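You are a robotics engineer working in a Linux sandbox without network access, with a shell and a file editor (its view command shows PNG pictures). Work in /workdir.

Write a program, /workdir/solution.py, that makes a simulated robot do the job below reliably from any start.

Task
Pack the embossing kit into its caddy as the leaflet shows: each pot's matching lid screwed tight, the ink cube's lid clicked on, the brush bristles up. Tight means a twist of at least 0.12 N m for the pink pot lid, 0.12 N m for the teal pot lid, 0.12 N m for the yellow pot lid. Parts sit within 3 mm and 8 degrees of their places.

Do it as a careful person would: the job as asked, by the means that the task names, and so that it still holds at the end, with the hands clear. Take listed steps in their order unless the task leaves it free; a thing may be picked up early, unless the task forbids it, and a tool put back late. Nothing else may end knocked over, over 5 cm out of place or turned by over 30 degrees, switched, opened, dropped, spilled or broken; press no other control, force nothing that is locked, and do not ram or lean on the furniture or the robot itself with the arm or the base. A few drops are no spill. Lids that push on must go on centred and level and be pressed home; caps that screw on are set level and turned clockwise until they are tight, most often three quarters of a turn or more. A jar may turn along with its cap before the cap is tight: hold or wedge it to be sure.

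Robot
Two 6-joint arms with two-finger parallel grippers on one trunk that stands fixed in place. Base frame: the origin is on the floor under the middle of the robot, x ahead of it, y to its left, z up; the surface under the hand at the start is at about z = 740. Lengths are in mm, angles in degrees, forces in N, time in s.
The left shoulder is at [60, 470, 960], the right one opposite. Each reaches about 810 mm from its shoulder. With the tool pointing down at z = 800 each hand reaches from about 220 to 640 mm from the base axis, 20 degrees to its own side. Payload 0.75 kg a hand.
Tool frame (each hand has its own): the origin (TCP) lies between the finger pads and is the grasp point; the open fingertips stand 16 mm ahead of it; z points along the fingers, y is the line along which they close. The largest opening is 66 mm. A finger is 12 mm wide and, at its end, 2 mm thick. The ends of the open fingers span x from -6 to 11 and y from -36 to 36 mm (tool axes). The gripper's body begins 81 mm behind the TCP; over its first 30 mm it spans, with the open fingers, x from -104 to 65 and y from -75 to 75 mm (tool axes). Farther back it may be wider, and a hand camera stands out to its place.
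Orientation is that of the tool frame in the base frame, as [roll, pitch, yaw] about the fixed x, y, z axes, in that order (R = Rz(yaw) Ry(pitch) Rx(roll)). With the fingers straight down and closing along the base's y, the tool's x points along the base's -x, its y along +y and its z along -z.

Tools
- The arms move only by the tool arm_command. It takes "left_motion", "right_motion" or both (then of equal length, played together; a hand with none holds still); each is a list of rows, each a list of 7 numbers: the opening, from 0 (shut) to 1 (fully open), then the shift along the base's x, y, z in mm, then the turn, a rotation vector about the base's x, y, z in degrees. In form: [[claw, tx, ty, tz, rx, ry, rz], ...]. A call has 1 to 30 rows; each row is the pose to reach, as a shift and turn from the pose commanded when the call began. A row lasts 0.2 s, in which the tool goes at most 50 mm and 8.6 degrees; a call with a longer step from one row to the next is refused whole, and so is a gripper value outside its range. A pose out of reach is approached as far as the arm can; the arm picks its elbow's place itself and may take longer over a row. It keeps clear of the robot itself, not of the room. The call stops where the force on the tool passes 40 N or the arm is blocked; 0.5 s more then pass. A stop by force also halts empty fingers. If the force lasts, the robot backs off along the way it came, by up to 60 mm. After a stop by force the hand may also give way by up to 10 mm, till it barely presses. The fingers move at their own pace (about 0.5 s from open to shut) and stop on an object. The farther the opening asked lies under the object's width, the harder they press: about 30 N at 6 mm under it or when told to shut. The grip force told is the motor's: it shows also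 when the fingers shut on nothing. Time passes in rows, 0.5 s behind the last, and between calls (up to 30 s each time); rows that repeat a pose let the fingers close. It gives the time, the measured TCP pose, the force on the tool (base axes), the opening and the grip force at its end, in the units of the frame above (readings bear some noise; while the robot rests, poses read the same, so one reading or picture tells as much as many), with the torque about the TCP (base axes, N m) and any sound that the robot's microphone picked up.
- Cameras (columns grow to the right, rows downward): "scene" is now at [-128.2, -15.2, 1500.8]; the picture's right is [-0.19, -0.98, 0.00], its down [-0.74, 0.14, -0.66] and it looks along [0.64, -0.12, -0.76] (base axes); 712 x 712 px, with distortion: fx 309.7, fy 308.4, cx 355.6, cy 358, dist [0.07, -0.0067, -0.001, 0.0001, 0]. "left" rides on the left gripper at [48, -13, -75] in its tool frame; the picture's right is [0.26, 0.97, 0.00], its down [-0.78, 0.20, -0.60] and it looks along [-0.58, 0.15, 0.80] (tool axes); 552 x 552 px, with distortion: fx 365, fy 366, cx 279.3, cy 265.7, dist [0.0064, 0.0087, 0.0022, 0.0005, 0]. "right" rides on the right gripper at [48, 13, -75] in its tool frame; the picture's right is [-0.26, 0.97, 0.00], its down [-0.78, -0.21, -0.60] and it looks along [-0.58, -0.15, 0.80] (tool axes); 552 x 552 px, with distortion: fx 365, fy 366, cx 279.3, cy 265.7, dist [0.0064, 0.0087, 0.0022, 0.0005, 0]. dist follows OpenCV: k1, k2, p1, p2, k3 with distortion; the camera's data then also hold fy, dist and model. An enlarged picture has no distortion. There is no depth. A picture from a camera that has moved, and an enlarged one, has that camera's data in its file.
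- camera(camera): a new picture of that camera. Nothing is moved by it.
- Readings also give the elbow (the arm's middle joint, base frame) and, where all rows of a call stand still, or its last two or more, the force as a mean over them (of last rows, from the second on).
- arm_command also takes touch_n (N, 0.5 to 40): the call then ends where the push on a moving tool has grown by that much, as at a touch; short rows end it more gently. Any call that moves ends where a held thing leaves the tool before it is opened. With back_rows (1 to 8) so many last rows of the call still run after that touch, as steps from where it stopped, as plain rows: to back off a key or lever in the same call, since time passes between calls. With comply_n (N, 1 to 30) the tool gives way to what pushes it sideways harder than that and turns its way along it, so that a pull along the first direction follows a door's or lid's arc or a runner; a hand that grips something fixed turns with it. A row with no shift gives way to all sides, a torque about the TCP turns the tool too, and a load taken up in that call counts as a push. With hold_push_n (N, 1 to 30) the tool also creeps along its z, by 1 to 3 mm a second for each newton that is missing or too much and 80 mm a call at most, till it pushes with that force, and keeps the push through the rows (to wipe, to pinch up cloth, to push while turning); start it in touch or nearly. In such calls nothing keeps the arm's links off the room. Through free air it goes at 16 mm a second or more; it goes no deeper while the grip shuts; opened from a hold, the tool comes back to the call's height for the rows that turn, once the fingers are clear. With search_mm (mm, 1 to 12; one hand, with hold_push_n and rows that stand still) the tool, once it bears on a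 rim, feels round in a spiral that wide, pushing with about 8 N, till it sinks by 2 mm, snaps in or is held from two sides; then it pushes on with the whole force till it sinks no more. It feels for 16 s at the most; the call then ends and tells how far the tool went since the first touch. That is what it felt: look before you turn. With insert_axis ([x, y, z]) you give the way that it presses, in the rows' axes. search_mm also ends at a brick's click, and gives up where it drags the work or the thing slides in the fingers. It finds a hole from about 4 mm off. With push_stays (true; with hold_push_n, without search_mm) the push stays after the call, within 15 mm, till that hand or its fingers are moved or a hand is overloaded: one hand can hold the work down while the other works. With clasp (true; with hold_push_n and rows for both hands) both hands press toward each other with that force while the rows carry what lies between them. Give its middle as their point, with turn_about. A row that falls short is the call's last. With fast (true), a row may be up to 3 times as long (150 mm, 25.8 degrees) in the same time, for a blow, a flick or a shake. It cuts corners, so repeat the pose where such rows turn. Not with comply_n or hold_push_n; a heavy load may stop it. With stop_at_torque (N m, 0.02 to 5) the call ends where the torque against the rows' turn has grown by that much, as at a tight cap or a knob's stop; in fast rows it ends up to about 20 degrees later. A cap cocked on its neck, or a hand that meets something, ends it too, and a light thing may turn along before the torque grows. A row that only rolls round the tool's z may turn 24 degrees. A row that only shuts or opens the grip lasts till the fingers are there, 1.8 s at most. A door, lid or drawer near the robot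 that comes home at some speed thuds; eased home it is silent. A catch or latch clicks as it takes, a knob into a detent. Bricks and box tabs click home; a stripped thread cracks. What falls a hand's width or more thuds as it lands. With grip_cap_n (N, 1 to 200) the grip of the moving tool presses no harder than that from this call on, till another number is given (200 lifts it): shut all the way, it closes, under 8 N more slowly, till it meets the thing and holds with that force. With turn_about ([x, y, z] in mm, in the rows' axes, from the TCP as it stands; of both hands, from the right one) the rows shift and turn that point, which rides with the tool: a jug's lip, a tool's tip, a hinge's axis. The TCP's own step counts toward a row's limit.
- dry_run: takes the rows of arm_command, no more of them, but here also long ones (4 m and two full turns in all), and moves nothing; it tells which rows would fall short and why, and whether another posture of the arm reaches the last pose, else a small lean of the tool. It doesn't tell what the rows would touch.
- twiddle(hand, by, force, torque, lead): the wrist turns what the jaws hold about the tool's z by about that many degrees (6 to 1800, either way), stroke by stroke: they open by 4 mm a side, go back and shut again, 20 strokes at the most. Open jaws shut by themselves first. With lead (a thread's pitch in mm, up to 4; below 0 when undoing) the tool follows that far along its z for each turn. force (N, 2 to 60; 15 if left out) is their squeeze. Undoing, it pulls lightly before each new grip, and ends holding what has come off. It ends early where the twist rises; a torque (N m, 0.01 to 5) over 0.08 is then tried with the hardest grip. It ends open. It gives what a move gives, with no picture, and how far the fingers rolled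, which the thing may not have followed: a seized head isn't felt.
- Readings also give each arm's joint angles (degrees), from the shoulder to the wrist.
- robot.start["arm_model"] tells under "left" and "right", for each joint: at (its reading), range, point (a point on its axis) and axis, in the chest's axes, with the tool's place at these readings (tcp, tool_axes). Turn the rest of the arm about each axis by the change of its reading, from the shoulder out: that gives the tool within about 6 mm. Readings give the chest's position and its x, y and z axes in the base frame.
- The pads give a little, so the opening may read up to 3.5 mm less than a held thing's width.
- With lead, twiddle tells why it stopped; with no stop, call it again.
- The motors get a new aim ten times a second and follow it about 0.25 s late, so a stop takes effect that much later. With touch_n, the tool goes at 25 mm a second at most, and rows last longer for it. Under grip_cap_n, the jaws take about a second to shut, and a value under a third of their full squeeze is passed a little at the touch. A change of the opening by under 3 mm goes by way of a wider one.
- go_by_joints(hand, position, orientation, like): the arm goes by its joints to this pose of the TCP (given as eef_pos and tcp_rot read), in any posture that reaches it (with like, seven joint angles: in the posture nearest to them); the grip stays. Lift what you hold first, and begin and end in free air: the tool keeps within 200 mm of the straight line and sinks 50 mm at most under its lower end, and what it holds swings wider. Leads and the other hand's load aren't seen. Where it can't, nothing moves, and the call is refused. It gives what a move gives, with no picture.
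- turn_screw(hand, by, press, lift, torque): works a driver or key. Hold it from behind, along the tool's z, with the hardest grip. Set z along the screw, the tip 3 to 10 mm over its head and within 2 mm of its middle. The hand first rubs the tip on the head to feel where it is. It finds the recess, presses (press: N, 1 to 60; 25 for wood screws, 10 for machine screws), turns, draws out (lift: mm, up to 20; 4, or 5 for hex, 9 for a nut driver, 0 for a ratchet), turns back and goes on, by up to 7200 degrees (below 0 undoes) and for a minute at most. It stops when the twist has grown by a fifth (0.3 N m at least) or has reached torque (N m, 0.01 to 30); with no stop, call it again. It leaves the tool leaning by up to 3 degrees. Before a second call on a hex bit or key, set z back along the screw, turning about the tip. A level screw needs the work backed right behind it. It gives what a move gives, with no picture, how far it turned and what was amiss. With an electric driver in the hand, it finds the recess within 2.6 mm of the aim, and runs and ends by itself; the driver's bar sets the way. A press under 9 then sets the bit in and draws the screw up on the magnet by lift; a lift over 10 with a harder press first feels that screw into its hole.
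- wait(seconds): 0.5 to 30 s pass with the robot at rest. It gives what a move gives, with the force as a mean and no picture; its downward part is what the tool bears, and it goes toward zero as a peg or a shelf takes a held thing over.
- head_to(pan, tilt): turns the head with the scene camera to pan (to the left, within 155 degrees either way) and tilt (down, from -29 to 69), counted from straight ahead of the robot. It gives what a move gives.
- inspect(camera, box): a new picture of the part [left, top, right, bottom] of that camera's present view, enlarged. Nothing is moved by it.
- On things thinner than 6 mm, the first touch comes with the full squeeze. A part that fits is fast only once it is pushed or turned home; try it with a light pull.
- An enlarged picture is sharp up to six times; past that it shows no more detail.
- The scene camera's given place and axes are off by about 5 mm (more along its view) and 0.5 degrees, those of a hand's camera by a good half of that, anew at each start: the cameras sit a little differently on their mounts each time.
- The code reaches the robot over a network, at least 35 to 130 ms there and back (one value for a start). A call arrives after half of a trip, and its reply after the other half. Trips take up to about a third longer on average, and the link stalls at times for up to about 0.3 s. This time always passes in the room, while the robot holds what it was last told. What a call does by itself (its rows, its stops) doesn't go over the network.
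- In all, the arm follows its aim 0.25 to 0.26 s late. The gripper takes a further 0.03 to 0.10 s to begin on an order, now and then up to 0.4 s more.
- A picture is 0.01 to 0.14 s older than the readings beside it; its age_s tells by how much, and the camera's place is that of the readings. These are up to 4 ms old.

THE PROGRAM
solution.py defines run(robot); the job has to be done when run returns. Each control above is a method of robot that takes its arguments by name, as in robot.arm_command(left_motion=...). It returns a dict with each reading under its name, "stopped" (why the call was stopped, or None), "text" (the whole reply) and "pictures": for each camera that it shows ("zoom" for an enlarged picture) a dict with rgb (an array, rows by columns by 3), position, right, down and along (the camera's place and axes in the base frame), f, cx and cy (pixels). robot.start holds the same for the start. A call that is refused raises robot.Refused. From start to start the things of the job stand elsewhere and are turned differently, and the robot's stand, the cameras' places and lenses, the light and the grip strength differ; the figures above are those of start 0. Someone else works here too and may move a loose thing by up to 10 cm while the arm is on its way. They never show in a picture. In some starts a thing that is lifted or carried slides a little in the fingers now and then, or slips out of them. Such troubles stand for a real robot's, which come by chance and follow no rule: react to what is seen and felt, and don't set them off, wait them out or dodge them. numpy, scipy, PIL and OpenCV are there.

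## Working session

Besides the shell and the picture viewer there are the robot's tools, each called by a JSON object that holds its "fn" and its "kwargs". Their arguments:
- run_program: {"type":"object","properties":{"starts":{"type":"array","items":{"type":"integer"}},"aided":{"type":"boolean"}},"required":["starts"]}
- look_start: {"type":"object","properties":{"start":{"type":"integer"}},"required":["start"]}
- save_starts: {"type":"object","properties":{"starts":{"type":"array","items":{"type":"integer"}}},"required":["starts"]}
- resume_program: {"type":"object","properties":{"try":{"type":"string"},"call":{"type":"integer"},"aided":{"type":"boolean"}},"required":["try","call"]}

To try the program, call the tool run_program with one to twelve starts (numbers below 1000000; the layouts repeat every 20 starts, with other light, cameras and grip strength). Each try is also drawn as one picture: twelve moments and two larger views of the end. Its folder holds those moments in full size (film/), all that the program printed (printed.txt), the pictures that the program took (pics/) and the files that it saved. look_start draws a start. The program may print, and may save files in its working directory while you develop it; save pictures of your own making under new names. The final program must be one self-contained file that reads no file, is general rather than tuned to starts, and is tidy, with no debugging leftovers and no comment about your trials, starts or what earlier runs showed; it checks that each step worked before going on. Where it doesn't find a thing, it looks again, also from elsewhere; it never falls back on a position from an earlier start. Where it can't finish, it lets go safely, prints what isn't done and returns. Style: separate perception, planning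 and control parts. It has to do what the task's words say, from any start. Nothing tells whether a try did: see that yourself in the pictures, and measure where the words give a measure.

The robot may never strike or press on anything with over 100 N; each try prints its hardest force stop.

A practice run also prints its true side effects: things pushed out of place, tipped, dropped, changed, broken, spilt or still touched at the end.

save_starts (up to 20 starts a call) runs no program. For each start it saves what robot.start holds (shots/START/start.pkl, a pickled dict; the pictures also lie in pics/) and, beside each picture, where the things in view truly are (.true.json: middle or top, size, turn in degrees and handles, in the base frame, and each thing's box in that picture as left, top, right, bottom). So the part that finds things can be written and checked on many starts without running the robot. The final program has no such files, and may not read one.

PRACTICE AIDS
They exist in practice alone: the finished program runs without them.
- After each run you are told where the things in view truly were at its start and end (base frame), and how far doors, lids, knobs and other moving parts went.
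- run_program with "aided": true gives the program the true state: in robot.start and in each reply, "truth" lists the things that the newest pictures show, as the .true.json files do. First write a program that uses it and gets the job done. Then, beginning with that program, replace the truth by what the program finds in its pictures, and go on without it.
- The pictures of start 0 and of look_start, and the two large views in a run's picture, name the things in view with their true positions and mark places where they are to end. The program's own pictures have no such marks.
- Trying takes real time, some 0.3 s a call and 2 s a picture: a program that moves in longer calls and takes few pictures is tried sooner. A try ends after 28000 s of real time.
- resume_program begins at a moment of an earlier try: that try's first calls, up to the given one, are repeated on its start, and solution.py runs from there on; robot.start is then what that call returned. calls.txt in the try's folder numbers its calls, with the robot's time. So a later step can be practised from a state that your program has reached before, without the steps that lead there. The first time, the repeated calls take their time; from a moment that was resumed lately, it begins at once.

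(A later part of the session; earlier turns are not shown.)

```bash
cd /workdir && cat src/i_job.py
```

```text
# ---------------------------------------------------------------- control: what a hand does

LIFT = 24
TIGHT = 0.125       # N m
THREAD = 450        # degrees that run a lid down its thread
LIGHTLY, FIRMLY = 11, 22        # N on a lid, to run it down and at the least to tighten it
TIPS_APART = 32     # the opening with which both fingertips bear on a lid


def is_run_down(lid):
    """Whether a screw lid has been seen to sink along its thread, and no further in its last half turn."""
    earlier = [height for turned, height in lid.heights.items() if THREAD <= turned <= lid.turned - 180]
    now = lid.heights.get(lid.turned)
    return bool(earlier and now) and lid.heights[0] - now > 2.6 and earlier[-1] - now < 0.65


class Hand:
    """Takes, sets down and fastens parts, guided by its own camera."""

    def __init__(self, robot, world, side):
        self.world, self.arm = world, Arm(robot, side)
        self.camera, self.reach = HandCamera(robot, world, self.arm.model), Reach(world, self.arm.model)
        self.load = self.origin = None      # what it holds, and the tool's pose in which it took that
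        self.misses = 0                     # how often in a row a load has not gone in
        self.calibrated = False
        self.firmly = FIRMLY + 4

    def go(self, joints):
        arm, berth = self.arm, BERTH if self.calibrated else 35
        if not arm.anchored:
            arm.anchor()
        arm.travel(self.reach.path(arm.joints, joints, max(arm.gap, arm.opening), self.load, berth))

    def park(self):
        self.arm.opening = OPENING
        if np.abs(self.arm.joints - self.reach.parked).max() > 8:
            self.go(self.reach.parked)

    def look(self):
        """Take a picture, and see in it how the load lies in the fingers by now."""
        self.camera.look(self.arm.gap)
        if self.load:
            self.check_grip(self.load.part)
            self.load = self.load._replace(grasp=self.camera.grasp_on(self.load), cost=0.0)

    def grips(self, part):
        return -5 < self.arm.gap - part.width < 2.5

    def check_grip(self, part):
        if not self.grips(part):
            raise Setback(f"the {part.name} is not between the fingers")

    def calibrate(self):
        """Look at the caddy in several postures, to learn how the readings differ from the truth."""
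        self.camera.sightings, seen = [], 0
        for joints in itertools.islice(self.reach.lookouts(self.world.caddy.frame[:3, 3], 280), 12):
            self.go(joints)
            self.look()
            seen += self.camera.calibrate()
            if seen == 6:
                break
        if seen < 4 or np.abs(self.camera.misses()).max() > 12:
            raise Setback(f"the {self.arm.side} hand's views of the caddy don't agree")
        self.calibrated = True

    def inspect(self, thing, tool, point):
        """Measure a thing from nearby, with the hand turned as it will be there."""
        self.go(self.reach.viewpoint(tool, point, self.arm.gap, self.load))
        self.look()
        self.camera.measure(thing, self.load)

    def posture(self, hold, frame, give, near=None):
        cost, tool = self.reach.posture(hold, frame, give * 1.3, near)
        if cost == np.inf:
            raise Setback(f"the hand has no room at the {hold.part.name}")
        return tool

    def come_down(self, goal, spot, opening):
        """Bring the fingers down to a pose, minding a spot between them; tells that spot in the tool frame."""
        arm, point = self.arm, apply(inverse(goal), spot)
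        arm.opening = opening
        self.go(self.reach.joints(raised(goal, 14)))
        arm.home_in(goal, point, 0.8)
        if arm.lower(goal, point) > 4:
            raise Setback("the fingers meet something on their way down")
        return point

    def let_go(self, part):
        self.load = None
        self.arm.relax()
        if self.arm.opening == 0:
            self.arm.grip(part.width + SLACK)
        self.arm.glide(PADS, way_up(self.arm.tool) * 20, 6)

    def pick(self, hold):
        part, arm, expected = hold.part, self.arm, hold.part.frame
        goal = self.posture(hold, part.frame, TAKING)
        self.inspect(part, goal, apply(part.frame, part.grip))
        if self.world.sits(part) or lean(inverse(expected) @ part.frame) > 15:
            raise Setback(f"the {part.name} does not lie as it seemed")
        self.come_down(self.posture(hold, part.frame, TAKING, goal), apply(part.frame, part.grip), part.width + SLACK)
        arm.grip(0)
        self.check_grip(part)
        self.load = hold._replace(grasp=inverse(squared_up(inverse(arm.tool) @ part.frame, part)))
        self.origin = arm.tool
        part.frame, part.turned, part.heights = None, 0, {}
        arm.glide(PADS, Z * LIFT, 5)
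        self.look()

    def hover(self, rest, goal, height):
        """Hold the load above a pose, however it has slid in the fingers; tells the tool's pose down there."""
        for _ in range(4):
            grasp = self.load.grasp
            goal = self.posture(self.load, rest, LEAVING, goal)
            self.go(self.reach.joints(raised(goal, height)))
            self.look()
            if np.linalg.norm(step_between(grasp, self.load.grasp)) < 3:
                return goal @ inverse(grasp) @ self.load.grasp
        raise Setback(f"the {self.load.part.name} keeps sliding in the fingers")

    def insert(self, goal):
        """Lower the load into a pose and seat a lid there; tells whether it went in."""
        arm, part = self.arm, self.load.part
        foot, depth = apply(inverse(self.load.grasp), part.foot), min(part.entry - 3, 5)
        arm.lower(goal, foot, part.entry + 5)
        arm.home_in(goal, foot, 0.4)
        arm.clicked = False
        if arm.lower(goal, foot) > depth and not arm.clicked:
            arm.rub(goal, foot, 2)
            if arm.lower(goal, foot) > depth and not arm.clicked:
                return False
        if part.under:
            arm.press(foot, 4)
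            part.fastened = arm.clicked and not part.round
        return True

    def put(self, rest=None):
        """Set the load down in a pose, or else in its place, which is measured first."""
        world, part = self.world, self.load.part
        goal = self.posture(self.load, world.place_of(part) if rest is None else rest, LEAVING)
        if rest is None:
            self.inspect(part.under or world.caddy, goal, apply(world.place_of(part), part.foot + Z * part.entry))
            rest = part.under.frame @ pose(part.place - part.under.place) if part.under else world.place_of(part)
        goal = self.hover(rest, goal, part.entry + 10)
        # After a miss the aim varies along the line of sight, where the camera judges least well.
        if not self.insert(nudged(goal, np.cross(goal[:3, 1], Z) * (0, -1.5, 1.5)[self.misses % 3])):
            self.misses += 1
            raise Setback(f"the {part.name} does not go in")
        part.frame, self.misses = rest, 0
        self.let_go(part)

    def go_back(self):
        self.go(self.reach.joints(raised(self.origin, LIFT)))

    def put_back(self):
        """Set a load down where it was taken from."""
        if self.load:
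            self.go_back()
            with contextlib.suppress(Setback):
                self.arm.home_in(self.origin, PADS, 0.4)
            self.arm.lower(self.origin, PADS)
            self.let_go(self.load.part)

    def click_on(self, hold):
        """Press the ink cube's lid home with the fingertips."""
        lid, arm = hold.part, self.arm
        goal = self.posture(hold, lid.frame, 0)
        self.inspect(lid, goal, lid.frame[:3, 3])
        arm.clicked = False
        tips = self.come_down(self.posture(hold, lid.frame, 0, goal), apply(lid.frame, -lid.foot), TIPS_APART)
        arm.press(tips, 14)
        lid.fastened = arm.clicked
        self.let_go(lid)
        if not lid.fastened:
            raise Setback(f"the {lid.name} has not clicked")

    def look_at_lid(self, lid, stroke):
        self.arm.opening = OPENING
        self.inspect(lid, stroke.tools[0], lid.frame[:3, 3])

    def turn_lid(self, lid, tools, force, **options):
        """Turn a screw lid with the fingertips pressed on its top; tells whether a torque has stopped it."""
        tools = on_lid(lid, tools)
        tips = self.come_down(tools[0], lid.frame[:3, 3] - lid.foot, TIPS_APART)
        path = np.array([self.reach.joints(tool) for tool in tools])
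        stopped = self.arm.twist(tips, force, path - path[0] + self.arm.joints, **options)
        self.let_go(lid)
        return stopped

    def run_down(self, lid, stroke):
        """Turn a screw lid until it sinks no further."""
        limit = lid.turned + 2 * THREAD
        while lid.turned < limit:
            self.look_at_lid(lid, stroke)
            lid.heights[lid.turned] = lid.frame[2, 3]
            if is_run_down(lid):
                return
            tools = stroke.tools[:max(THREAD - lid.turned, 180) // STRIDE + 1]
            self.turn_lid(lid, tools, LIGHTLY)
            lid.turned += STRIDE * (len(tools) - 1)
        raise Setback(f"the {lid.name} does not run down its thread")

    def tighten(self, lid, stroke):
        """Screw a lid tight. The pressure on it wedges the pot against the floor of its well.

        Pot and fingers then slip only beyond the twist that is asked for. Where the joints' friction hides
        that twist, three full strokes therefore stand for it.
        """
        for options in ({}, *[{"stop_at_torque": TIGHT}] * 2):
            self.look_at_lid(lid, stroke)
            try:
                if self.turn_lid(lid, stroke.tools, self.firmly, **options):
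                    break
            except Setback as stop:
                self.firmly = max(self.firmly - 2 * ("force" in str(stop)), FIRMLY)
                raise
        lid.fastened = True

    def recover(self):
        """Get clear of whatever the hand is at, keeping a load that is still well held."""
        arm = self.arm
        if self.load and not self.grips(self.load.part):
            self.load = None
        if self.reach.room([arm.tool], self.reach.balls(arm.gap, self.load)).min() < BERTH:
            arm.relax()
            if not self.load and arm.opening == 0:
                arm.grip(min(arm.gap + SLACK, OPENING))
            arm.glide(PADS, way_up(arm.tool) * 25, 6)


# ---------------------------------------------------------------- control: the job

class Job:
    """Packs part after part, in the leaflet's order, with a new look at the table before each step."""

    MOST_STEPS = 12     # for one part

    def __init__(self, robot):
        self.robot, self.world = robot, World()
        self.head = HeadCamera(robot, self.world)
        self.hands = [Hand(robot, self.world, side) for side in ("left", "right")]
        self.hand_of = {hand.reach: hand for hand in self.hands}
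        self.steps = Counter()

    def undone(self):
        return [part for part in self.world.parts if not self.world.sits(part) or part.under and not part.fastened]

    def next_part(self):
        undone = self.undone()
        return next((part for part in undone
                     if self.steps[part] < self.MOST_STEPS and part.under not in undone and not part.fastened), None)

    def take_stock(self):
        for hand in self.hands:
            hand.park()
        try:
            if self.world.caddy.frame is None:
                self.head.look_round()
            self.head.survey()
        except Setback:
            self.head.turn_aside()
            raise

    def hunt(self, part):
        """Look for a part with the hands' cameras, from all round the board."""
        for x, y in grid((0, 170, -170), (0, 250, -250, 450, -450)):
            point = self.world.board.frame[:3, 3] + [x, y, 0]
            hand, other = self.hands[::1 if point[1] > 0 else -1]
            for joints in itertools.islice(hand.reach.lookouts(point, 350), 1):
                other.park()
                hand.go(joints)
                hand.look()
                part.frame = find(self.world, hand.camera.clear_view(), part)
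                if part.frame is not None:
                    return hand.park()
        self.steps[part] += self.MOST_STEPS // 2
        raise Setback(f"the {part.name} is nowhere to be seen")

    def carry(self, part):
        """Bring a part to its place, or to a spot from where the next move can."""
        holds = usable(all_holds(part, self.hand_of), part.frame, TAKING)
        if not holds:
            raise Setback(f"no hand can get at the {part.name}")
        hold, rest = route(self.world, self.hand_of, holds)
        hand = self.hand_of[hold.reach]
        hand.pick(hold)
        hand.put(rest)

    def carry_on(self, hand):
        """Try again to set down a load; after two tries it is put aside, to be gripped afresh."""
        self.steps[hand] += 1
        if self.steps[hand] > 4:
            return hand.put_back()
        hand.go_back()
        with contextlib.suppress(Setback):      # the arm may hide the caddy
            self.head.find_caddy(self.head.look_closely())
        hand.look()
        hand.put(route(self.world, self.hand_of, [hand.load], self.steps[hand] <= 2)[1])

    def fasten(self, lid):
        if lid.round:
            plan, act = (Reach.firm_strokes, Hand.tighten) if is_run_down(lid) else (Reach.long_strokes, Hand.run_down)
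            strokes = [stroke for reach in self.hand_of for stroke in plan(reach, lid)]
            for stroke in sorted(strokes, key=lambda stroke: stroke.cost):
                return act(self.hand_of[stroke.reach], lid, stroke)
        else:
            holds = [Hold(lid, reach, touch_at(lid, pitch)) for reach in self.hand_of for pitch in range(-50, 60, 10)]
            for hold in usable(holds, lid.frame, 0):
                return self.hand_of[hold.reach].click_on(hold)
        raise Setback(f"no hand can fasten the {lid.name}")

    def step(self):
        """Do the next thing there is to do; tells whether there was one."""
        for hand in self.hands:
            hand.recover()
            if hand.load:
                self.carry_on(hand)
                return True
            self.steps[hand] = 0
        self.take_stock()
        for hand in self.hands:
            if not hand.calibrated:
                hand.calibrate()
                return True
        part = self.next_part()
        if part:
            self.steps[part] += 1
            if part.frame is None:
                self.hunt(part)
            if not self.world.sits(part):
                self.carry(part)
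            elif part.under:
                self.fasten(part)
        return part is not None

    def attempt(self, action):
        """What an action tells; True after a setback."""
        try:
            return action()
        except (Setback, self.robot.Refused) as setback:
            print(f"Setback: {setback}")
            return True

    def run(self):
        for _ in range(self.MOST_STEPS * len(self.world.parts)):
            if not self.attempt(self.step):
                break
        for hand in self.hands:
            for action in (hand.recover, hand.put_back, hand.park):
                self.attempt(action)
        undone = ", ".join(part.name for part in self.undone())
        print(f"Not done: {undone}." if undone else "The kit is packed.")


def run(robot):
    Job(robot).run()
```

```bash
cd /workdir && cat src/a_base.py src/c_shapes.py
```

```text
"""Pack the embossing kit into its caddy."""
import contextlib
import copy
import itertools
import re
from collections import Counter
from typing import NamedTuple

import numpy as np
import cv2
from scipy.optimize import least_squares
from scipy.spatial.transform import Rotation

X, Y, Z = np.eye(3)
COMPASS = np.array([[np.cos(angle), np.sin(angle)] for angle in np.arange(16) * np.pi / 8])


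class Setback(Exception):
    """A step went wrong; the job goes on with a new look at the table."""


def unit(v):
    v = np.asarray(v, float)
    return v / (np.linalg.norm(v, axis=-1, keepdims=True) + 1e-12)


def grid(*ranges):
    return np.array([*itertools.product(*ranges)], float)


def turn(vector):
    """Rotation matrix of a rotation vector in degrees."""
    return cv2.Rodrigues(np.radians(np.asarray(vector, float)))[0]


def turn_of(matrix):
    return Rotation.from_matrix(matrix[:3, :3]).as_rotvec(degrees=True)


def pose(position=(0, 0, 0), rotation=np.eye(3)):
    result = np.eye(4)
    result[:3, :3], result[:3, 3] = rotation, position
    return result


def inverse(frame):
    return pose(-frame[:3, :3].T @ frame[:3, 3], frame[:3, :3].T)


def apply(frame, points):
    return np.asarray(points, float) @ frame[:3, :3].T + frame[:3, 3]


def nudged(frame, step):
    """The frame shifted by step[:3] and turned about its own origin by step[3:], in outer axes."""
    step = np.r_[step, np.zeros(6 - len(step))]
    return pose(frame[:3, 3] + step[:3], turn(step[3:]) @ frame[:3, :3])


def step_between(start, goal):
    """The step for which nudged(start, step) is the goal."""
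    return np.r_[goal[:3, 3] - start[:3, 3], turn_of(goal[:3, :3] @ start[:3, :3].T)]


def about(point, vector):
    """The motion that turns about a point."""
    return pose(point, turn(vector)) @ pose(-point)


def lean(frame):
    """The angle between a frame's z axis and the vertical."""
    return np.degrees(np.arccos(np.clip(frame[2, 2], -1, 1)))


# ---------------------------------------------------------------- perception: what the things look like

TABLE = 740.0
OPENING = 66.0
OTHER, PINK, TEAL, YELLOW, BLACK, WHITE, GREY, BROWN, RED, WOOD, SLATE, UNSEEN = range(12)
POWDERS = {"pink": PINK, "teal": TEAL, "yellow": YELLOW}

# The mix of red, green and blue that rises at an edge of each colour; all zero stands for any change.
ANY_CHANGE, BRIGHTER = np.zeros(3), np.ones(3) / 3
RISING = {PINK: (0.6, -1, 0.4), TEAL: (-1, 0.5, 0.5), YELLOW: (-0.3, 1.3, -1), BLACK: -BRIGHTER,
          WHITE: (0, 0.3, 0.7), BROWN: -BRIGHTER, RED: (0.9, -1.2, 0), WOOD: (1, 0, -1), SLATE: (-1, 0, 1)}

# How a colour that is seen (column) bears out a colour that is expected (row).
BEARS_OUT = 2 * np.eye(12) - 1
BEARS_OUT[:, UNSEEN] = BEARS_OUT[OTHER] = 0
BEARS_OUT[[BLACK, SLATE], GREY] = 0
BEARS_OUT[np.ix_([PINK, TEAL, YELLOW], [WHITE, GREY, BLACK])] = 0.2, 0.2, 0
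BEARS_OUT[WHITE, GREY] = 0.7
BEARS_OUT[GREY, WHITE] = 1
BEARS_OUT[GREY, [SLATE, WOOD]] = BEARS_OUT[BROWN, [BLACK, RED]] = 0
BEARS_OUT[RED, BROWN] = 0.7
BEARS_OUT[YELLOW, WOOD] = BEARS_OUT[PINK, BROWN] = 0


def edge(points, tangents, inward, rising, weight=1.0):
    """Rows of edge samples: place, direction, the way in which a colour mix rises, that mix, and a weight."""
    rows = np.empty((len(points), 13))
    rows[:, :3], rows[:, 3:6], rows[:, 6:9], rows[:, 9:12], rows[:, 12] = points, tangents, inward, rising, weight
    return rows


def spread_over(low, high, spacing):
    count = max(1, round((high - low) / spacing))
    return low + (np.arange(count) + 0.5) / count * (high - low)


class Solid:
    """An upright cylinder (given one width) or box (given two) between two heights."""

    def __init__(self, width, low, high, colour=OTHER, at=(0, 0), top=None, weight=1.0, shaded=False):
        self.round = np.isscalar(width)
        self.half = np.r_[np.broadcast_to(width, 2), high - low] / 2
        self.centre = np.r_[at, (low + high) / 2]
        self.colour, self.top, self.weight = colour, top or colour, weight
        self.shaded = shaded        # whether a hand's shadow may take its colour away
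        self.spacing = max(2.2, self.half[:2].max() / 18)
        self.corners = self.contour()
        following = np.roll(self.corners, -1, 0)
        self.rim, self.tangents = (self.corners + following) / 2, unit(following - self.corners)
        self.outward = np.cross(self.tangents, Z)

    def contour(self):
        if self.round:
            angle = spread_over(0, 2 * np.pi, self.spacing / self.half[0])
            return np.c_[np.cos(angle), np.sin(angle), 0 * angle] * self.half[0]
        corners = np.array([[1, 1, 0], [-1, 1, 0], [-1, -1, 0], [1, -1, 0], [1, 1, 0]]) * self.half
        return np.vstack([np.linspace(a, b, int(np.linalg.norm(b - a) / self.spacing) + 1, endpoint=False)
                          for a, b in zip(corners, corners[1:])])

    def distance(self, points):
        local = np.abs(points - self.centre)
        if self.round:
            local = np.stack([np.hypot(local[..., 0], local[..., 1]), local[..., 2]], -1)
        beyond = local - self.half[-local.shape[-1]:]
        return np.sqrt(np.sum(np.maximum(beyond, 0) ** 2, -1)) + np.minimum(beyond.max(-1), 0)

    def blocks(self, points, eye, margin=0.0):
        """Which of the points it hides from the eye, when widened by a margin."""
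        start, way = points - self.centre, eye - points + 1e-9
        half = self.half + [margin, margin, 0]
        near, far = np.sort([(-half - start) / way, (half - start) / way], 0)
        if self.round:
            a, b, c = (np.sum(u[:, :2] * v[:, :2], 1) for u, v in ((way, way), (start, way), (start, start)))
            root = np.sqrt(np.maximum(b * b - a * (c - half[0] ** 2), 0))
            near[:, :2], far[:, :2] = ((-b - root) / a)[:, None], ((-b + root) / a)[:, None]
        return far.min(1) > np.maximum(near.max(1), 1e-5)

    def side_faces(self, eye):
        return np.sum((eye - self.centre - self.rim) * self.outward, 1) > 0

    def top_edge(self, rising, weight):
        return edge(self.centre + self.rim + Z * self.half, self.tangents, -self.outward, rising, weight)

    def edges(self, eye):
        """Samples along its outline and creases as the eye sees them."""
        faces, rows = self.side_faces(eye), []
        rising = {} if self.shaded and np.linalg.norm(eye) < 130 else RISING
        side = rising.get(self.colour, ANY_CHANGE)
        for normal, colour in ((Z, self.top), (-Z, self.colour)):
            points = self.centre + self.rim + normal * self.half
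            if (eye - points[0]) @ normal > 0:
                rows.append(edge(points, self.tangents, -self.outward, rising.get(colour, ANY_CHANGE), self.weight))
                if self.half[2] < 1:
                    rows[-1][:, 12] *= min(1, 3 * unit(eye - self.centre) @ normal)
                elif colour == self.colour:
                    rows[-1][faces, 9:] = np.r_[ANY_CHANGE, 0.3 * self.weight]
            elif self.half[2] > 1:
                rows.append(edge(points, self.tangents, -normal, side, self.weight)[faces])
        if self.half[2] > 1:
            heights = spread_over(-self.half[2], self.half[2], self.spacing)[:, None] * Z
            rows += [edge(self.centre + corner + heights, Z, -unit(corner), side, self.weight)
                     for corner in self.corners[faces != np.roll(faces, 1)]]
        return np.vstack(rows + [np.empty((0, 13))])

    def skin(self, spacing):
        """Rows of samples of its surface: place, normal and colour."""
        contour = self.corners[:, :2].astype(np.float32)
        spots = grid(*(spread_over(-half, half, spacing) for half in self.half[:2]))
        inside = [(x, y, 0) for x, y in spots if cv2.pointPolygonTest(contour, (x, y), True) > 0.6]
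        rows = [np.r_[point + normal * self.half, normal, colour]
                for normal, colour in ((Z, self.top), (-Z, self.colour)) for point in inside]
        if self.half[2] > spacing / 4:
            rows += [np.r_[self.rim[i] + z * Z, self.outward[i], self.colour]
                     for i in spread_over(0, len(self.rim), spacing / self.spacing).astype(int)
                     for z in spread_over(-self.half[2], self.half[2], spacing)]
        return np.reshape(rows, (-1, 7)) + np.r_[self.centre, np.zeros(4)]

    def cage(self):
        """Points on its two rims and round its middle."""
        return np.vstack([self.centre + self.corners + share * Z * self.half for share in (-1, 0, 1)])


class Flower(Solid):
    """The eight petals printed on the ink cube's lid."""

    def contour(self):
        angle = np.arange(64) * np.pi / 32
        radius = self.half[0] * np.tile([1, 0.96, 0.87, 0.75, 0.62, 0.75, 0.87, 0.96], 8)
        return np.c_[np.cos(angle), np.sin(angle), 0 * angle] * radius[:, None]


class Thing:
    """A thing on the table: the solids that are seen, those that are touched, and its believed pose."""

    def __init__(self, name, solids, hull=None):
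        self.name, self.solids, self.hull = name, solids, hull or solids[:1]
        self.height = max(solid.centre[2] + solid.half[2] for solid in self.hull)
        for solid in {*self.solids, *self.hull}:
            solid.centre[2] -= self.height / 2
        self.colour, self.round, self.breadth = solids[0].top, self.hull[0].round, 2 * self.hull[0].half[0]
        self.cage = np.vstack([solid.cage() for solid in self.hull])
        self.radius = np.linalg.norm(self.cage, axis=1).max()
        self.skins = [solid.skin(1.5 * solids[0].spacing) for solid in solids]
        self.frame = None

    def distance(self, points):
        local = apply(inverse(self.frame), points)
        return np.min([solid.distance(local) for solid in self.hull], 0)

    def blocks(self, points, eye):
        local, eye = apply(inverse(self.frame), points + Z), apply(inverse(self.frame), eye)
        return np.any([solid.blocks(local, eye, 1.5) for solid in self.solids], 0)

    def unhidden(self, groups, eye):
        """Of each solid's samples, those that the thing's other solids leave in view."""
        for solid, rows in zip(self.solids, groups):
            for other in self.solids:
                if other is not solid:
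                    rows = rows[~other.blocks(rows[:, :3], eye)]
            yield rows

    def edges(self, eye):
        rows = np.vstack([*self.unhidden([solid.edges(eye) for solid in self.solids], eye)])
        return rows[rows[:, 12] > 0]

    def skin(self, eye):
        facing = [rows[np.sum((eye - rows[:, :3]) * rows[:, 3:6], 1) > 0] for rows in self.skins]
        return np.vstack([*self.unhidden(facing, eye)])

    def resting(self, spot, attitude):
        return pose(spot - Z * (self.cage @ attitude[2]).min(), attitude)

    def attitudes(self):
        """The ways in which it may be found turned."""
        return [turn(Z * yaw) for yaw in range(0, 180, 10)]

    def fallen_attitudes(self):
        return []


class Leaflet(Thing):
    LEAN = 63

    def __init__(self):
        super().__init__("leaflet", [Solid((297, 420), 0, 1.5, WHITE)])

    def attitudes(self):
        return [turn(Z * yaw) @ turn(-Y * self.LEAN) for yaw in range(-40, 41, 10)]


class Caddy(Thing):
    FLOOR = -4.0
    WELLS = {PINK: (-70, 31), TEAL: (0, 31), YELLOW: (70, 31)}
    POCKET, BRUSH_HOLE = (-36, -33), (70, -33)

    def __init__(self):
        super().__init__("caddy", [Solid((216, 130), 0, 22, WOOD, weight=0.7),
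                                   Solid((56.4, 30.4), 22, 22.5, WHITE, (24, -35.05), weight=0.7)])
        holes = [(41.5, at) for at in self.WELLS.values()]
        holes += [(np.full(2, 41.6), self.POCKET), (14.6, self.BRUSH_HOLE)]
        self.throats = [Solid(width, self.FLOOR, 9.7, at=at) for width, at in holes]
        self.mouths = [Solid(width + 0.8, 10.9, 11, at=at) for width, at in holes]
        self.spots = [Solid(31.6, self.FLOOR, self.FLOOR + 0.6, colour, at) for colour, at in self.WELLS.items()]

    def edges(self, eye):
        rows = [super().edges(eye)]
        rows += [hole.top_edge(-BRIGHTER, 0.4)[~hole.side_faces(eye)] for hole in self.throats]
        rows += [hole.top_edge(-BRIGHTER, 0.4)[hole.side_faces(eye)] for hole in self.mouths]
        for spot, mouth in zip(self.spots, self.mouths):
            ring = spot.top_edge(RISING[spot.colour], 1)
            rows.append(ring[mouth.blocks(ring[:, :3], eye, -2)])
        return np.vstack(rows)

    def attitudes(self):
        return [turn(Z * yaw) for yaw in range(0, 360, 15)]


class Part(Thing):
    """A part of the kit. It belongs with its foot at a place of the caddy, perhaps on top of another part."""

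    def __init__(self, name, solids, hull, place, entry, grip, bite=4.4, pitch=0, under=None):
        super().__init__(name, solids, hull)
        self.place, self.under = np.array(place) + Z * self.height / 2, under
        self.foot = -Z * self.height / 2
        self.entry = entry                      # how far above its place it meets the rim
        self.grip = self.foot + Z * grip        # where it is held
        self.bite = bite                        # how far the fingertips reach past that
        self.pitch = pitch                      # the slant at which it is best held
        self.width = 2 * min(self.hull, key=lambda solid: solid.distance(self.grip)).half[1]
        self.likes = [pose(rotation=turn(Z * yaw)) for yaw in range(0, 360, 15 if self.round else 90)]
        self.fastened = False                   # of a lid: whether it is screwed tight or clicked on
        self.turned = 0                         # of a screw lid: how far it has been turned on its pot,
        self.heights = {}                       # and how high it was seen at such angles

    def attitudes(self):
        return [turn(Z * yaw) for yaw in range(0, 1 if self.round else 90, 10)]

    def fallen_attitudes(self):
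        tips = [180 * Y, *(np.r_[17 * bearing, 0] for bearing in COMPASS[::2])]
        return ([turn(tip) @ attitude for tip in tips for attitude in self.attitudes()[::2]]
                + [turn(Z * yaw) @ turn(Y * 90) for yaw in range(0, 360, 15)])

    def nearest_like(self, frame, other):
        """Of the poses in which it looks as it does in this one, that which is nearest to another."""
        return max((frame @ like for like in self.likes), key=lambda same: np.sum(same[:3, :3] * other[:3, :3]))


def make_pot(name, colour):
    solids = [Solid(37.3, 3.4, 36, colour, weight=0.5), Solid(32, 33, 44.3, colour, weight=0.4, shaded=True),
              Solid(35.5, 47.6, 47.9, GREY, weight=0.6), Solid(26.1, 47.9, 48, colour, weight=1.5)]
    pot = Part(f"{name} pot", solids, [Solid(40, 0, 38), Solid(36, 38, 48)],
               (*Caddy.WELLS[colour], Caddy.FLOOR), entry=15, grip=25, bite=7.4)
    beside_label = np.abs(pot.skins[0][:, 2]) > 8
    pot.skins[0] = pot.skins[0][beside_label]
    return pot


def make_lid(name, pot):
    return Part(f"{name} lid", [Solid(42.6, 0.7, 11.5, pot.colour)], [Solid(43, 0, 12)],
                (*Caddy.WELLS[pot.colour], Caddy.FLOOR + 39), entry=9, grip=5.5, under=pot)


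def make_cube():
    solids = [Solid((39, 39), 0, 23, BLACK), Solid((36.6, 36.6), 23, 26.3, BLACK, weight=0.2),
              Solid((32.5, 32.5), 26.3, 28.4, WHITE, weight=1.5, shaded=True)]
    return Part("ink cube", solids, solids, (*Caddy.POCKET, Caddy.FLOOR), entry=15, grip=17)


def make_cube_lid(cube):
    solids = [Solid((40.6, 40.6), 0, 12, GREY, top=WHITE), Flower(27.7, 12, 12.1, BLACK)]
    return Part("ink cube lid", solids, None, (*Caddy.POCKET, Caddy.FLOOR + 22), entry=7, grip=5.5, under=cube)


def make_brush():
    solids = [Solid(13.6, 0, 59, BROWN), Solid(14.2, 59, 76, GREY, weight=0.5),
              Solid(16, 76, 94, WOOD, weight=0), Solid(10, 94, 99, WOOD, weight=0)]
    return Part("brush", solids, solids, (*Caddy.BRUSH_HOLE, Caddy.FLOOR), entry=15, grip=68, pitch=30)


FINGERTIP = 15.4


def finger_corners(gap, side, length=35.4):
    """The corners of a finger's wedge in the tool frame: four at the tip, four farther back."""
    tip = np.array([[-1.6, 0, FINGERTIP], [8.4, 0, FINGERTIP], [8.4, 1.2, FINGERTIP], [-1.6, 1.2, FINGERTIP]])
    root = np.array([[-13.8, 3.2, -20], [12, 3.2, -20], [15.7, 15.9, -20], [-13.8, 15.9, -20]])
    return (np.vstack([tip, tip + (root - tip) * length / 35.4]) + Y * gap / 2) * [1, side, 1]


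def finger_edges(gap, eye):
    """Samples along the outlines of both fingers."""
    faces = [(0, 1, 2, 3), (0, 1, 5, 4), (1, 2, 6, 5), (2, 3, 7, 6), (3, 0, 4, 7)]
    rows = []
    for side in (1, -1):
        corners, seen = finger_corners(gap, side), {}
        for face in faces:
            a, b, c, d = corners[list(face)]
            normal, middle = np.cross(c - a, d - b), (a + b + c + d) / 4
            seen[face] = (normal @ (middle - corners.mean(0))) * (normal @ (eye - middle)) > 0
        for one, other in itertools.combinations(faces, 2):
            if set(one) & set(other) and seen[one] != seen[other]:
                a, b = corners[list(set(one) & set(other))]
                shares = spread_over(0.05, 0.95, 1.5 / np.linalg.norm(b - a))[:, None]
                rows.append(edge(a + shares * (b - a), unit(b - a), unit(corners.mean(0) - (a + b) / 2), -BRIGHTER))
    return np.vstack(rows)
```

```bash
cd /workdir && cat src/e_eyes.py src/h_arm.py
```

```text
# ---------------------------------------------------------------- perception: the table and what is on it

class World:
    """What is believed to be where."""

    def __init__(self):
        self.platform = Thing("robot's platform", [Solid((430, 1250), 0, 95)])
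        self.platform.frame = pose([-35, 0, TABLE + 47.5])
        self.board = Thing("board", [Solid((300, 720), 8.9, 9, SLATE)], [Solid((300, 720), 0, 9)])
        self.leaflet, self.caddy = Leaflet(), Caddy()
        basket = [Solid((180, 140), 50, 75, TEAL, weight=0), Solid((292, 224), 0, 50, WHITE)]
        self.basket = Thing("basket", basket, [Solid((300, 230), 0, 50), Solid(140, 50, 115)])
        self.stand = Thing("brush stand", [Solid((48, 48), 0, 22, RED), Solid(8, 22, 50, weight=0)])
        self.pots = [make_pot(name, colour) for name, colour in POWDERS.items()]
        self.lids = [make_lid(name, pot) for name, pot in zip(POWDERS, self.pots)]
        self.cube, self.brush = make_cube(), make_brush()
        self.cube_lid = make_cube_lid(self.cube)
        self.parts = [*self.pots, *self.lids, self.cube, self.cube_lid, self.brush]
        self.things = [self.platform, self.board, self.leaflet, self.basket, self.caddy, self.stand, *self.parts]

    def besides(self, *things):
        return [thing for thing in self.things if thing not in things and thing.frame is not None]

    def distance(self, points, *ignored, table=True):
        """From each point to the table or the nearest thing on it, up to a hand's width."""
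        flat = np.reshape(points, (-1, 3))
        nearest = np.minimum(flat[:, 2] - TABLE * table, 110)
        for thing in self.besides(*ignored):
            near = np.sum((flat - thing.frame[:3, 3]) ** 2, 1) < (thing.radius + nearest) ** 2
            if near.any():
                nearest[near] = np.minimum(nearest[near], thing.distance(flat[near]))
        return nearest.reshape(np.shape(points)[:-1])

    def ground(self, points, thing):
        """The height at which a thing would rest under each point."""
        height = np.full(np.shape(points)[:-1], TABLE)
        bases = [self.board, self.caddy] if thing in self.parts else [self.board] * (thing in (self.caddy, self.stand))
        for base in bases:
            over = np.all(np.abs(apply(inverse(base.frame), points))[..., :2] < base.hull[0].half[:2], -1)
            height[over] = base.frame[2, 3] + base.height / 2
        return height

    def move(self, thing, frame):
        """Give a thing a new pose; the caddy takes along what sits in it."""
        if thing is self.caddy:
            for part in [*filter(self.sits, self.parts)]:
                part.frame = frame @ inverse(thing.frame) @ part.frame
        thing.frame = frame

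    def place_of(self, part):
        return self.caddy.frame @ pose(part.place)

    def sockets(self, thing):
        """The poses in which something holds the thing upright."""
        sockets = []
        if thing in self.parts and self.caddy.frame is not None and (not thing.under or self.sits(thing.under)):
            sockets.append(self.place_of(thing))
        if thing is self.brush and self.stand.frame is not None:
            sockets.append(self.stand.frame @ pose(Z * (thing.height / 2 - 6.5)))
        return sockets

    def sits(self, part):
        """Whether a part is at its place, or a lid ready to be fastened there."""
        if part.frame is None or self.caddy.frame is None:
            return False
        off = inverse(part.nearest_like(self.place_of(part), part.frame)) @ part.frame
        angle = lean(off) if part.round else np.linalg.norm(turn_of(off))
        return np.hypot(*off[:2, 3]) < 3 and angle < 6 and abs(off[2, 3]) < (7 if part.under else 3)

    def covered(self, thing):
        """Whether a thing sits at its place and its lid, which would hide it, is not seen elsewhere."""
        return any(lid.frame is None or np.linalg.norm((lid.frame - self.place_of(lid))[:3, 3]) < 20
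                   for lid in self.parts if lid.under is thing and self.sits(thing))

    def settle(self, thing, fit):
        """Correct a fit by the knowledge that the thing stands in a socket or rests on the ground."""
        for socket in self.sockets(thing):
            play = spread_of([1, 1, 3 if thing.under else 1], [2, 2, 50 if thing.round else 2])
            socket = thing.nearest_like(socket, fit.frame)
            miss = step_between(fit.frame, socket)
            if miss @ np.linalg.solve(fit.spread + play, miss) < 20:
                fit.frame, fit.credit = fuse(fit.frame, fit.spread, socket, play), 0.22
                return fit
        sizes, axes = np.linalg.eigh(fit.spread[:3, :3])
        level = levelled(fit.frame, thing.round)
        flat = np.linalg.norm(step_between(fit.frame, level)) < np.clip(180 / thing.radius, 1.5, 6)
        frame = level if flat else fit.frame
        steps = np.arange(-90, 90, 0.25)
        points = apply(frame, thing.cage[::3]) + steps[:, None, None] * axes[:, 2]
        gaps = np.min(points[..., 2] - self.ground(points, thing), 1)
        costs = np.where((gaps > 4) & (thing is not self.caddy), 16, gaps ** 2) + steps ** 2 / sizes[2]
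        best = np.argmin(costs)
        if gaps[best] < 4:
            rest = nudged(frame, steps[best] * axes[:, 2] - gaps[best] * Z)
            fit.frame = fuse(fit.frame, fit.spread, rest, LYING_FLAT if flat else spread_of([50, 50, 2], 50))
        fit.doubt = costs[best] / 150
        fit.credit = 0.12 * self.bears(thing, fit.frame) + 0.06 * fit.frame[2, 2] + 0.04 * flat
        return fit

    def bears(self, thing, frame):
        """Whether a thing in this pose is propped up on all sides."""
        points = apply(frame, thing.cage)
        props = points[self.distance(points, thing) < 2.5] - frame[:3, 3]
        return len(props) > 0 and (props[:, :2] @ COMPASS.T).max(0).min() > 3


LYING_FLAT = spread_of([50, 50, 0.5], [0.2, 0.2, 50])
UPRIGHT = spread_of([50, 50, 0.1], [0.05, 0.05, 20])
STRAY = 170         # how far from the board parts are sought


def levelled(frame, rolls=False):
    """The frame turned to lie flat on its lowest face, or on its side if it rolls."""
    upmost = max([*frame[:3, :3].T, *-frame[:3, :3].T], key=lambda axis: axis[2])
    if rolls and abs(frame[2, 2]) < 0.7:
        upmost = unit(Z - frame[2, 2] * frame[:3, 2])
    return nudged(frame, np.r_[0, 0, 0, np.degrees(np.cross(upmost, Z))])


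def search(world, view, thing, attitudes, beyond=200):
    """Rough poses of a thing that may be anywhere in a view."""
    cell = min(1.5 * thing.radius, 130)
    spots = grid(np.arange(beyond, 850, cell), np.arange(-750, 550, cell), [TABLE])
    if thing in world.parts:
        spots = spots[world.board.distance(spots) < STRAY]
    spots[:, 2] = world.ground(spots, thing)
    known = [apply(other.frame, other.cage) for other in world.besides(thing, world.board, world.caddy)]
    return likely_poses(view.without(known), thing, attitudes, spots, cell)


def best_fit(world, view, thing, guesses, leeway, rival=None):
    """The most credible fit near any of some poses, each tried both freely tilted and lying flat."""
    others, fits = world.besides(thing, world.board), [rival or Fit(None)]
    for guess in guesses:
        free = fit_thing(view, thing, guess, others, leeway)
        flat = fit_thing(view, thing, levelled(guess, thing.round), others, leeway, spread_of(12, [1, 1, 12]),
                         [levelled(free.frame, thing.round)], width=3)
        fits += [world.settle(thing, fit) for fit in (flat, free) if fit.support]
    return max(fits, key=lambda fit: fit.merit)


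def find(world, view, thing):
    """The pose of a thing, where it is expected or else anywhere in the view; None if it isn't seen."""
    fit = best_fit(world, view, thing, [thing.frame] * (thing.frame is not None) + world.sockets(thing), 6)
    fit.credit += 0.05
    for attitudes in (thing.attitudes(), thing.fallen_attitudes()):
        if fit.merit < 0.92:
            fit = best_fit(world, view, thing, search(world, view, thing, attitudes), 3 + thing.radius / 6, fit)
    return fit.frame if fit.quality > FOUND else None


def square_around(view, points, margin=4):
    """The square part of a picture that holds these points."""
    pixels, size = view.pixels(points), len(view.rgb)
    low, high = np.clip([pixels.min(0) - margin, pixels.max(0) + margin], 0, size)
    side = int(np.clip((high - low).max(), size / 6, size))
    left, top = np.clip((low + high - side) / 2, 0, size - side).astype(int).tolist()
    return [left, top, left + side, top + side]


def stitched(tiles):
    """One picture from enlarged parts of the same camera's view."""
    focal = np.mean([tile["f"] for tile in tiles])
    corners = np.array([(np.array([[0], [len(tile["rgb"])]]) - [tile["cx"], tile["cy"]]) * focal / tile["f"]
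                        for tile in tiles])
    centre = -corners[:, 0].min(0)
    width, height = (corners[:, 1].max(0) + centre).astype(int).tolist()
    rgb = np.zeros((height, width, 3), np.uint8)
    for tile, corner in zip(tiles, corners[:, 0]):
        cv2.warpAffine(np.ascontiguousarray(tile["rgb"]), np.c_[np.eye(2) * focal / tile["f"], corner + centre],
                       (width, height), rgb, borderMode=cv2.BORDER_TRANSPARENT)
    return dict(rgb=rgb, f=focal, cx=centre[0], cy=centre[1])


def balance_on_board(view, world):
    """The gains with which a picture shows the board, which covers most of the work area, in its usual colour."""
    board = world.board
    if board.frame is None:
        seen = view.rgb_at(grid(range(300, 600, 10), range(-450, 350, 10), [TABLE]))
    else:
        bare = in_view(view, board.frame, board.skin(Z * 1000), world.besides(board))
        seen = view.rgb_at(apply(board.frame, bare[:, :3]))
    return view.gain * BOARD_RGB / np.median(seen, 0) if len(seen) > 15 else view.gain


class HeadCamera:
    """Finds and follows all things from above, while the arms are out of the way."""

    def __init__(self, robot, world):
        self.robot, self.world = robot, world
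        picture = robot.start["pictures"]["scene"]
        self.given = pose_of_camera(picture)
        self.wide, self.gain = View(picture, self.given), np.ones(3)
        self.bearings = itertools.cycle([(-20, 45), (5, 55), (-8, 50)])

    def turn_aside(self):
        """Turn the head, for another view of the table."""
        pan, tilt = next(self.bearings)
        self.robot.head_to(pan=pan, tilt=tilt)
        picture = self.robot.camera(camera="scene")["pictures"]["scene"]
        correction, self.given = inverse(self.given) @ self.wide.frame, pose_of_camera(picture)
        self.wide = View(picture, self.given @ correction)

    def picture(self, *areas):
        return stitched([self.robot.inspect(camera="scene", box=square_around(self.wide, area))["pictures"]["zoom"]
                         for area in areas])

    def view(self, picture):
        platform = self.world.platform
        return View(picture, self.wide.frame, self.gain).without([apply(platform.frame, platform.cage)])

    def find_large(self, view, thing, beyond=0):
        """Find one of the large things, which the black arms may partly hide, beyond some distance ahead."""
        world, view = self.world, view.without_black()
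        fits = [fit_thing(view, thing, guess, world.besides(thing, world.board), 30, UPRIGHT)
                for guess in search(world, view, thing, thing.attitudes(), beyond)]
        best = max(fits, key=lambda fit: fit.support * fit.shown + 0.2 * fit.likeness, default=Fit(None))
        if best.support > 0.5:
            thing.frame = best.frame

    def look_round(self):
        """Find the large things, in a picture of the whole table."""
        world, picture = self.world, self.picture(grid((300, 850), (-750, 550), (TABLE, 800)))
        for _ in range(2):
            self.gain = balance_on_board(self.view(picture), world)
            self.find_large(self.view(picture), world.board)
        if world.board.frame is None:
            raise Setback("the board is not to be seen")
        self.level(self.look_closely())
        view = self.view(picture)
        for thing in (world.leaflet, world.basket):
            self.find_large(view, thing, beyond=world.board.frame[0, 3] + 150)

    def look_closely(self):
        """A sharp view of the board and the table round it."""
        x, y = self.world.board.frame[:2, 3]
        return self.view(self.picture(*(grid((x - 170, x + 260), (y + at - 175, y + at + 175), [TABLE + 20])
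                                        for at in (-350, 350, 0))))

    def level(self, view):
        """Correct the camera's pose so that it sees the board lie flat on the table."""
        board = self.world.board
        guesses = [nudged(board.frame, depth * unit(board.frame[:3, 3] - view.eye)) for depth in (0, -20, 20)]
        seen = max((fit_thing(view, board, guess, self.world.besides(board), 30, width=24) for guess in guesses),
                   key=lambda fit: fit.support).frame
        camera = nudged(view.frame, step_between(seen, levelled(seen)))
        board.frame = camera @ inverse(view.frame) @ seen
        rise = Z * (TABLE + board.height / 2 - board.frame[2, 3])
        board.frame = nudged(board.frame, rise)
        self.wide.frame = nudged(camera, rise)

    def find_caddy(self, view):
        frame = find(self.world, view.without_black(), self.world.caddy)
        if frame is None:
            raise Setback("the caddy is not to be seen")
        self.world.move(self.world.caddy, frame)

    def survey(self):
        """Bring the poses of the caddy and the parts up to date."""
        world, view = self.world, self.look_closely()
        self.find_caddy(view)
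        things = [world.stand, *world.parts[::-1]]
        for _ in range(2):
            for thing in things:
                if not world.covered(thing):
                    thing.frame = find(world, view, thing)
            things = [thing for thing in things if thing.frame is None]


# ---------------------------------------------------------------- control: one arm

# Of the joints in N m per radian. Those beyond the shoulder count as stiffer, since its friction spares them load.
STIFFNESS = np.array([43, 265, 300, 120, 100, 20])
WRIST, SHOULDER_AND_WRIST = [3, 4, 5], [1, 3, 4, 5]


class Arm:
    """Moves one arm along joint paths, allowing for the lag of its soft joints."""

    def __init__(self, robot, side):
        self.robot, self.side, self.reply = robot, side, robot.start
        self.model = ArmModel(robot.start, side)
        self.opening = OPENING
        self.command, self.anchored = self.joints, False
        self.clicked = False

    def reading(self, name):
        return np.array(self.reply[f"{self.side}_{name}"])

    @property
    def joints(self):
        return self.model.chain.solve(pose_read(self.reply, self.side))

    @property
    def tool(self):
        return self.model.tool(self.joints)

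    @property
    def gap(self):
        return float(self.reading("finger_gap"))

    def lag(self, q, way):
        """By how much the command leads each joint while that moves the given way, or rests."""
        reach = np.linalg.norm((self.model.chain.links(q)[1][3] - self.model.chain.shoulder)[:2])
        up = np.array([0.1, -0.45, -0.1, 0.08, 0.05, 0.1])
        down = np.array([-0.1, -0.0044 * reach, -0.65, -0.08, -0.05, -0.1])
        return (up + down + np.sign(way) * (up - down)) / 2

    def yielding(self, q, point):
        """By how much the command leads each joint per newton with which a point of the tool presses down."""
        return np.degrees(-np.degrees(self.model.chain.slopes(q, point)[2]) / 1000 / STIFFNESS)

    def anchor(self):
        """Make the commanded pose known again, by commanding the present one outright."""
        self.command = self.joints + self.lag(self.joints, 0)
        goal = self.model.chain.forward(self.command)
        with contextlib.suppress(self.robot.Refused):
            self.reply = self.robot.go_by_joints(
                hand=self.side, position=goal[:3, 3].tolist(), like=self.reading("joint angles").tolist(),
                orientation=Rotation.from_matrix(goal[:3, :3]).as_euler("xyz", degrees=True).tolist())

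    def send(self, steps, **options):
        rows = [[min(self.opening / OPENING, 1.0), *map(float, step)] for step in steps]
        self.reply = self.robot.arm_command(**{f"{self.side}_motion": rows}, **options)
        self.clicked |= bool(re.search("heard.*(snap|click)", self.reply["text"]))
        if self.reply["stopped"] or "out of reach" in self.reply["text"]:
            raise Setback(self.reply["stopped"] or f"the {self.side} arm fell short")

    def play(self, commands, rest=1, **options):
        """Command these joint angles one after the other."""
        if not self.anchored:
            self.anchor()
        aims = [self.model.chain.forward(self.command)]
        for command in commands:
            step = step_between(aims[-1], self.model.chain.forward(command))
            count = int(max(np.linalg.norm(step[:3]) / 48, np.linalg.norm(step[3:]) / 8.3)) + 1
            aims += [nudged(aims[-1], step * (i + 1) / count) for i in range(count)]
        aims += aims[-1:] * rest
        self.anchored = False
        for first in range(0, len(aims) - 1, 30):
            self.send([step_between(aims[first], aim) for aim in aims[first + 1:first + 31]], **options)
        self.command, self.anchored = [self.command, *commands][-1], True

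    def follow(self, path, rest=1):
        """Move along joint angles."""
        start = last = self.joints
        resting = np.abs(path - start).max(0) < 0.01
        lag, commands = np.where(resting | (not self.anchored), self.lag(start, 0), self.command - start), []
        for q in path:
            way = q - last
            moving, wanted = np.abs(way) > 0.05, self.lag(q, way)
            lag = np.where(moving & ((np.abs(q - start) > 1.5) | ((wanted - lag) * way > 0)), wanted, lag)
            last = np.where(moving, q, last)
            commands.append(q + lag)
        self.play(commands, rest)

    def travel(self, path):
        """Move along joint angles at an even pace, easing in and out, and come to rest."""
        tools = [self.model.tool(q) for q in path]
        steps = np.array([step_between(a, b) for a, b in zip(tools, tools[1:])])
        rows = np.maximum(np.linalg.norm(steps[:, :3], axis=1) / 22, np.linalg.norm(steps[:, 3:], axis=1) / 5)
        rows = np.r_[0, np.cumsum(rows + 1e-6)]
        marks = rows[-1] * np.sin(np.linspace(0, np.pi / 2, int(rows[-1]) + 5)[1:]) ** 2
        self.follow(np.array([np.interp(marks, rows, angles) for angles in path.T]).T, rest=2)
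        if np.abs(self.joints - path[-1]).max() > 15 or np.linalg.norm(step_between(self.tool, tools[-1])) > 25:
            self.anchored = False
            raise Setback(f"the {self.side} arm has not arrived")

    def glide(self, point, shift, pace, joints=SHOULDER_AND_WRIST, facing=None):
        """Shift a point of the tool a short way, leaving the joints that stick most at rest."""
        start = self.joints
        goal = self.model.joints_for_shift(start, point, shift, joints, facing)
        self.follow(np.linspace(start, goal, int(np.linalg.norm(shift) / pace) + 2)[1:])

    def miss(self, goal, point):
        """How far a point of the tool is beside the line through its goal, and how far above that goal."""
        miss = apply(self.tool, point) - apply(goal, point)
        height = miss @ way_up(goal)
        return miss - height * way_up(goal), height

    def home_in(self, goal, point, tolerance):
        """Bring a point of the tool onto the line through its goal, with the wrist alone."""
        way, swing = way_up(goal), goal[:3, 2]
        for tolerance in np.geomspace(tolerance, 2, 8):
            aside = self.miss(goal, point)[0]
            if np.linalg.norm(aside) < tolerance:
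                return
            self.glide(point, way * (aside @ swing) / (way @ swing) - aside, 10, WRIST, goal)
        raise Setback(f"the {self.side} hand does not get to its place")

    def lower(self, goal, point, height=0.0):
        """Let a point of the tool gently down to some height above its goal; tells at which height it ends."""
        softness = -self.model.chain.slopes(self.joints, point)[2] @ self.yielding(self.joints, point)
        (aside, now), stalls = self.miss(goal, point), 0
        while now > height + 0.7 and stalls < 2:
            step, before = min(np.clip(3.5 * softness, 2.5, 5), now - height), now
            self.glide(point, -aside - step * way_up(goal), 4, facing=goal)
            aside, now = self.miss(goal, point)
            stalls = stalls + 1 if before - now < 0.2 * step + 0.2 else 0
        return now

    def grip(self, opening):
        self.opening = opening
        self.play([], rest=4)

    def press(self, point, force, path=None, **options):
        """Press down with a point of the tool by leading the soft joints, where they are or along a path."""
        path = [self.joints] if path is None else path
        commands = [q + self.lag(q, path[-1] - path[0] + 4) + force * self.yielding(q, point) for q in path]
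        rows = int(np.abs(commands[0] - self.command).max() / 0.8)
        self.play([*np.linspace(self.command, commands[0], 2 + rows)[1:-1], *commands], rest=2, **options)

    def twist(self, point, force, path, **options):
        """Press along a path and ease off again; tells whether a torque has stopped the turn."""
        self.press(point, force, path[:1])
        try:
            self.press(point, force, path, **options)
        except Setback as stop:
            if "torque" not in str(stop):
                raise
        stopped = not self.anchored
        self.press(point, 0, [min(path, key=lambda q: np.linalg.norm(q - self.joints))])
        return stopped

    def relax(self):
        """Stop pressing, and stay."""
        self.follow([self.joints])

    def rub(self, goal, point, radius):
        """Lead a point of the tool round its goal while pressing lightly, so that a load finds its way in."""
        start, aside = self.joints, self.miss(goal, point)[0]
        shifts = [np.r_[radius * bearing, 0] - aside for bearing in (np.zeros(2), *COMPASS, np.zeros(2))]
        self.press(point, 3, [self.model.joints_for_shift(start, point, shift, WRIST, goal) for shift in shifts])
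```

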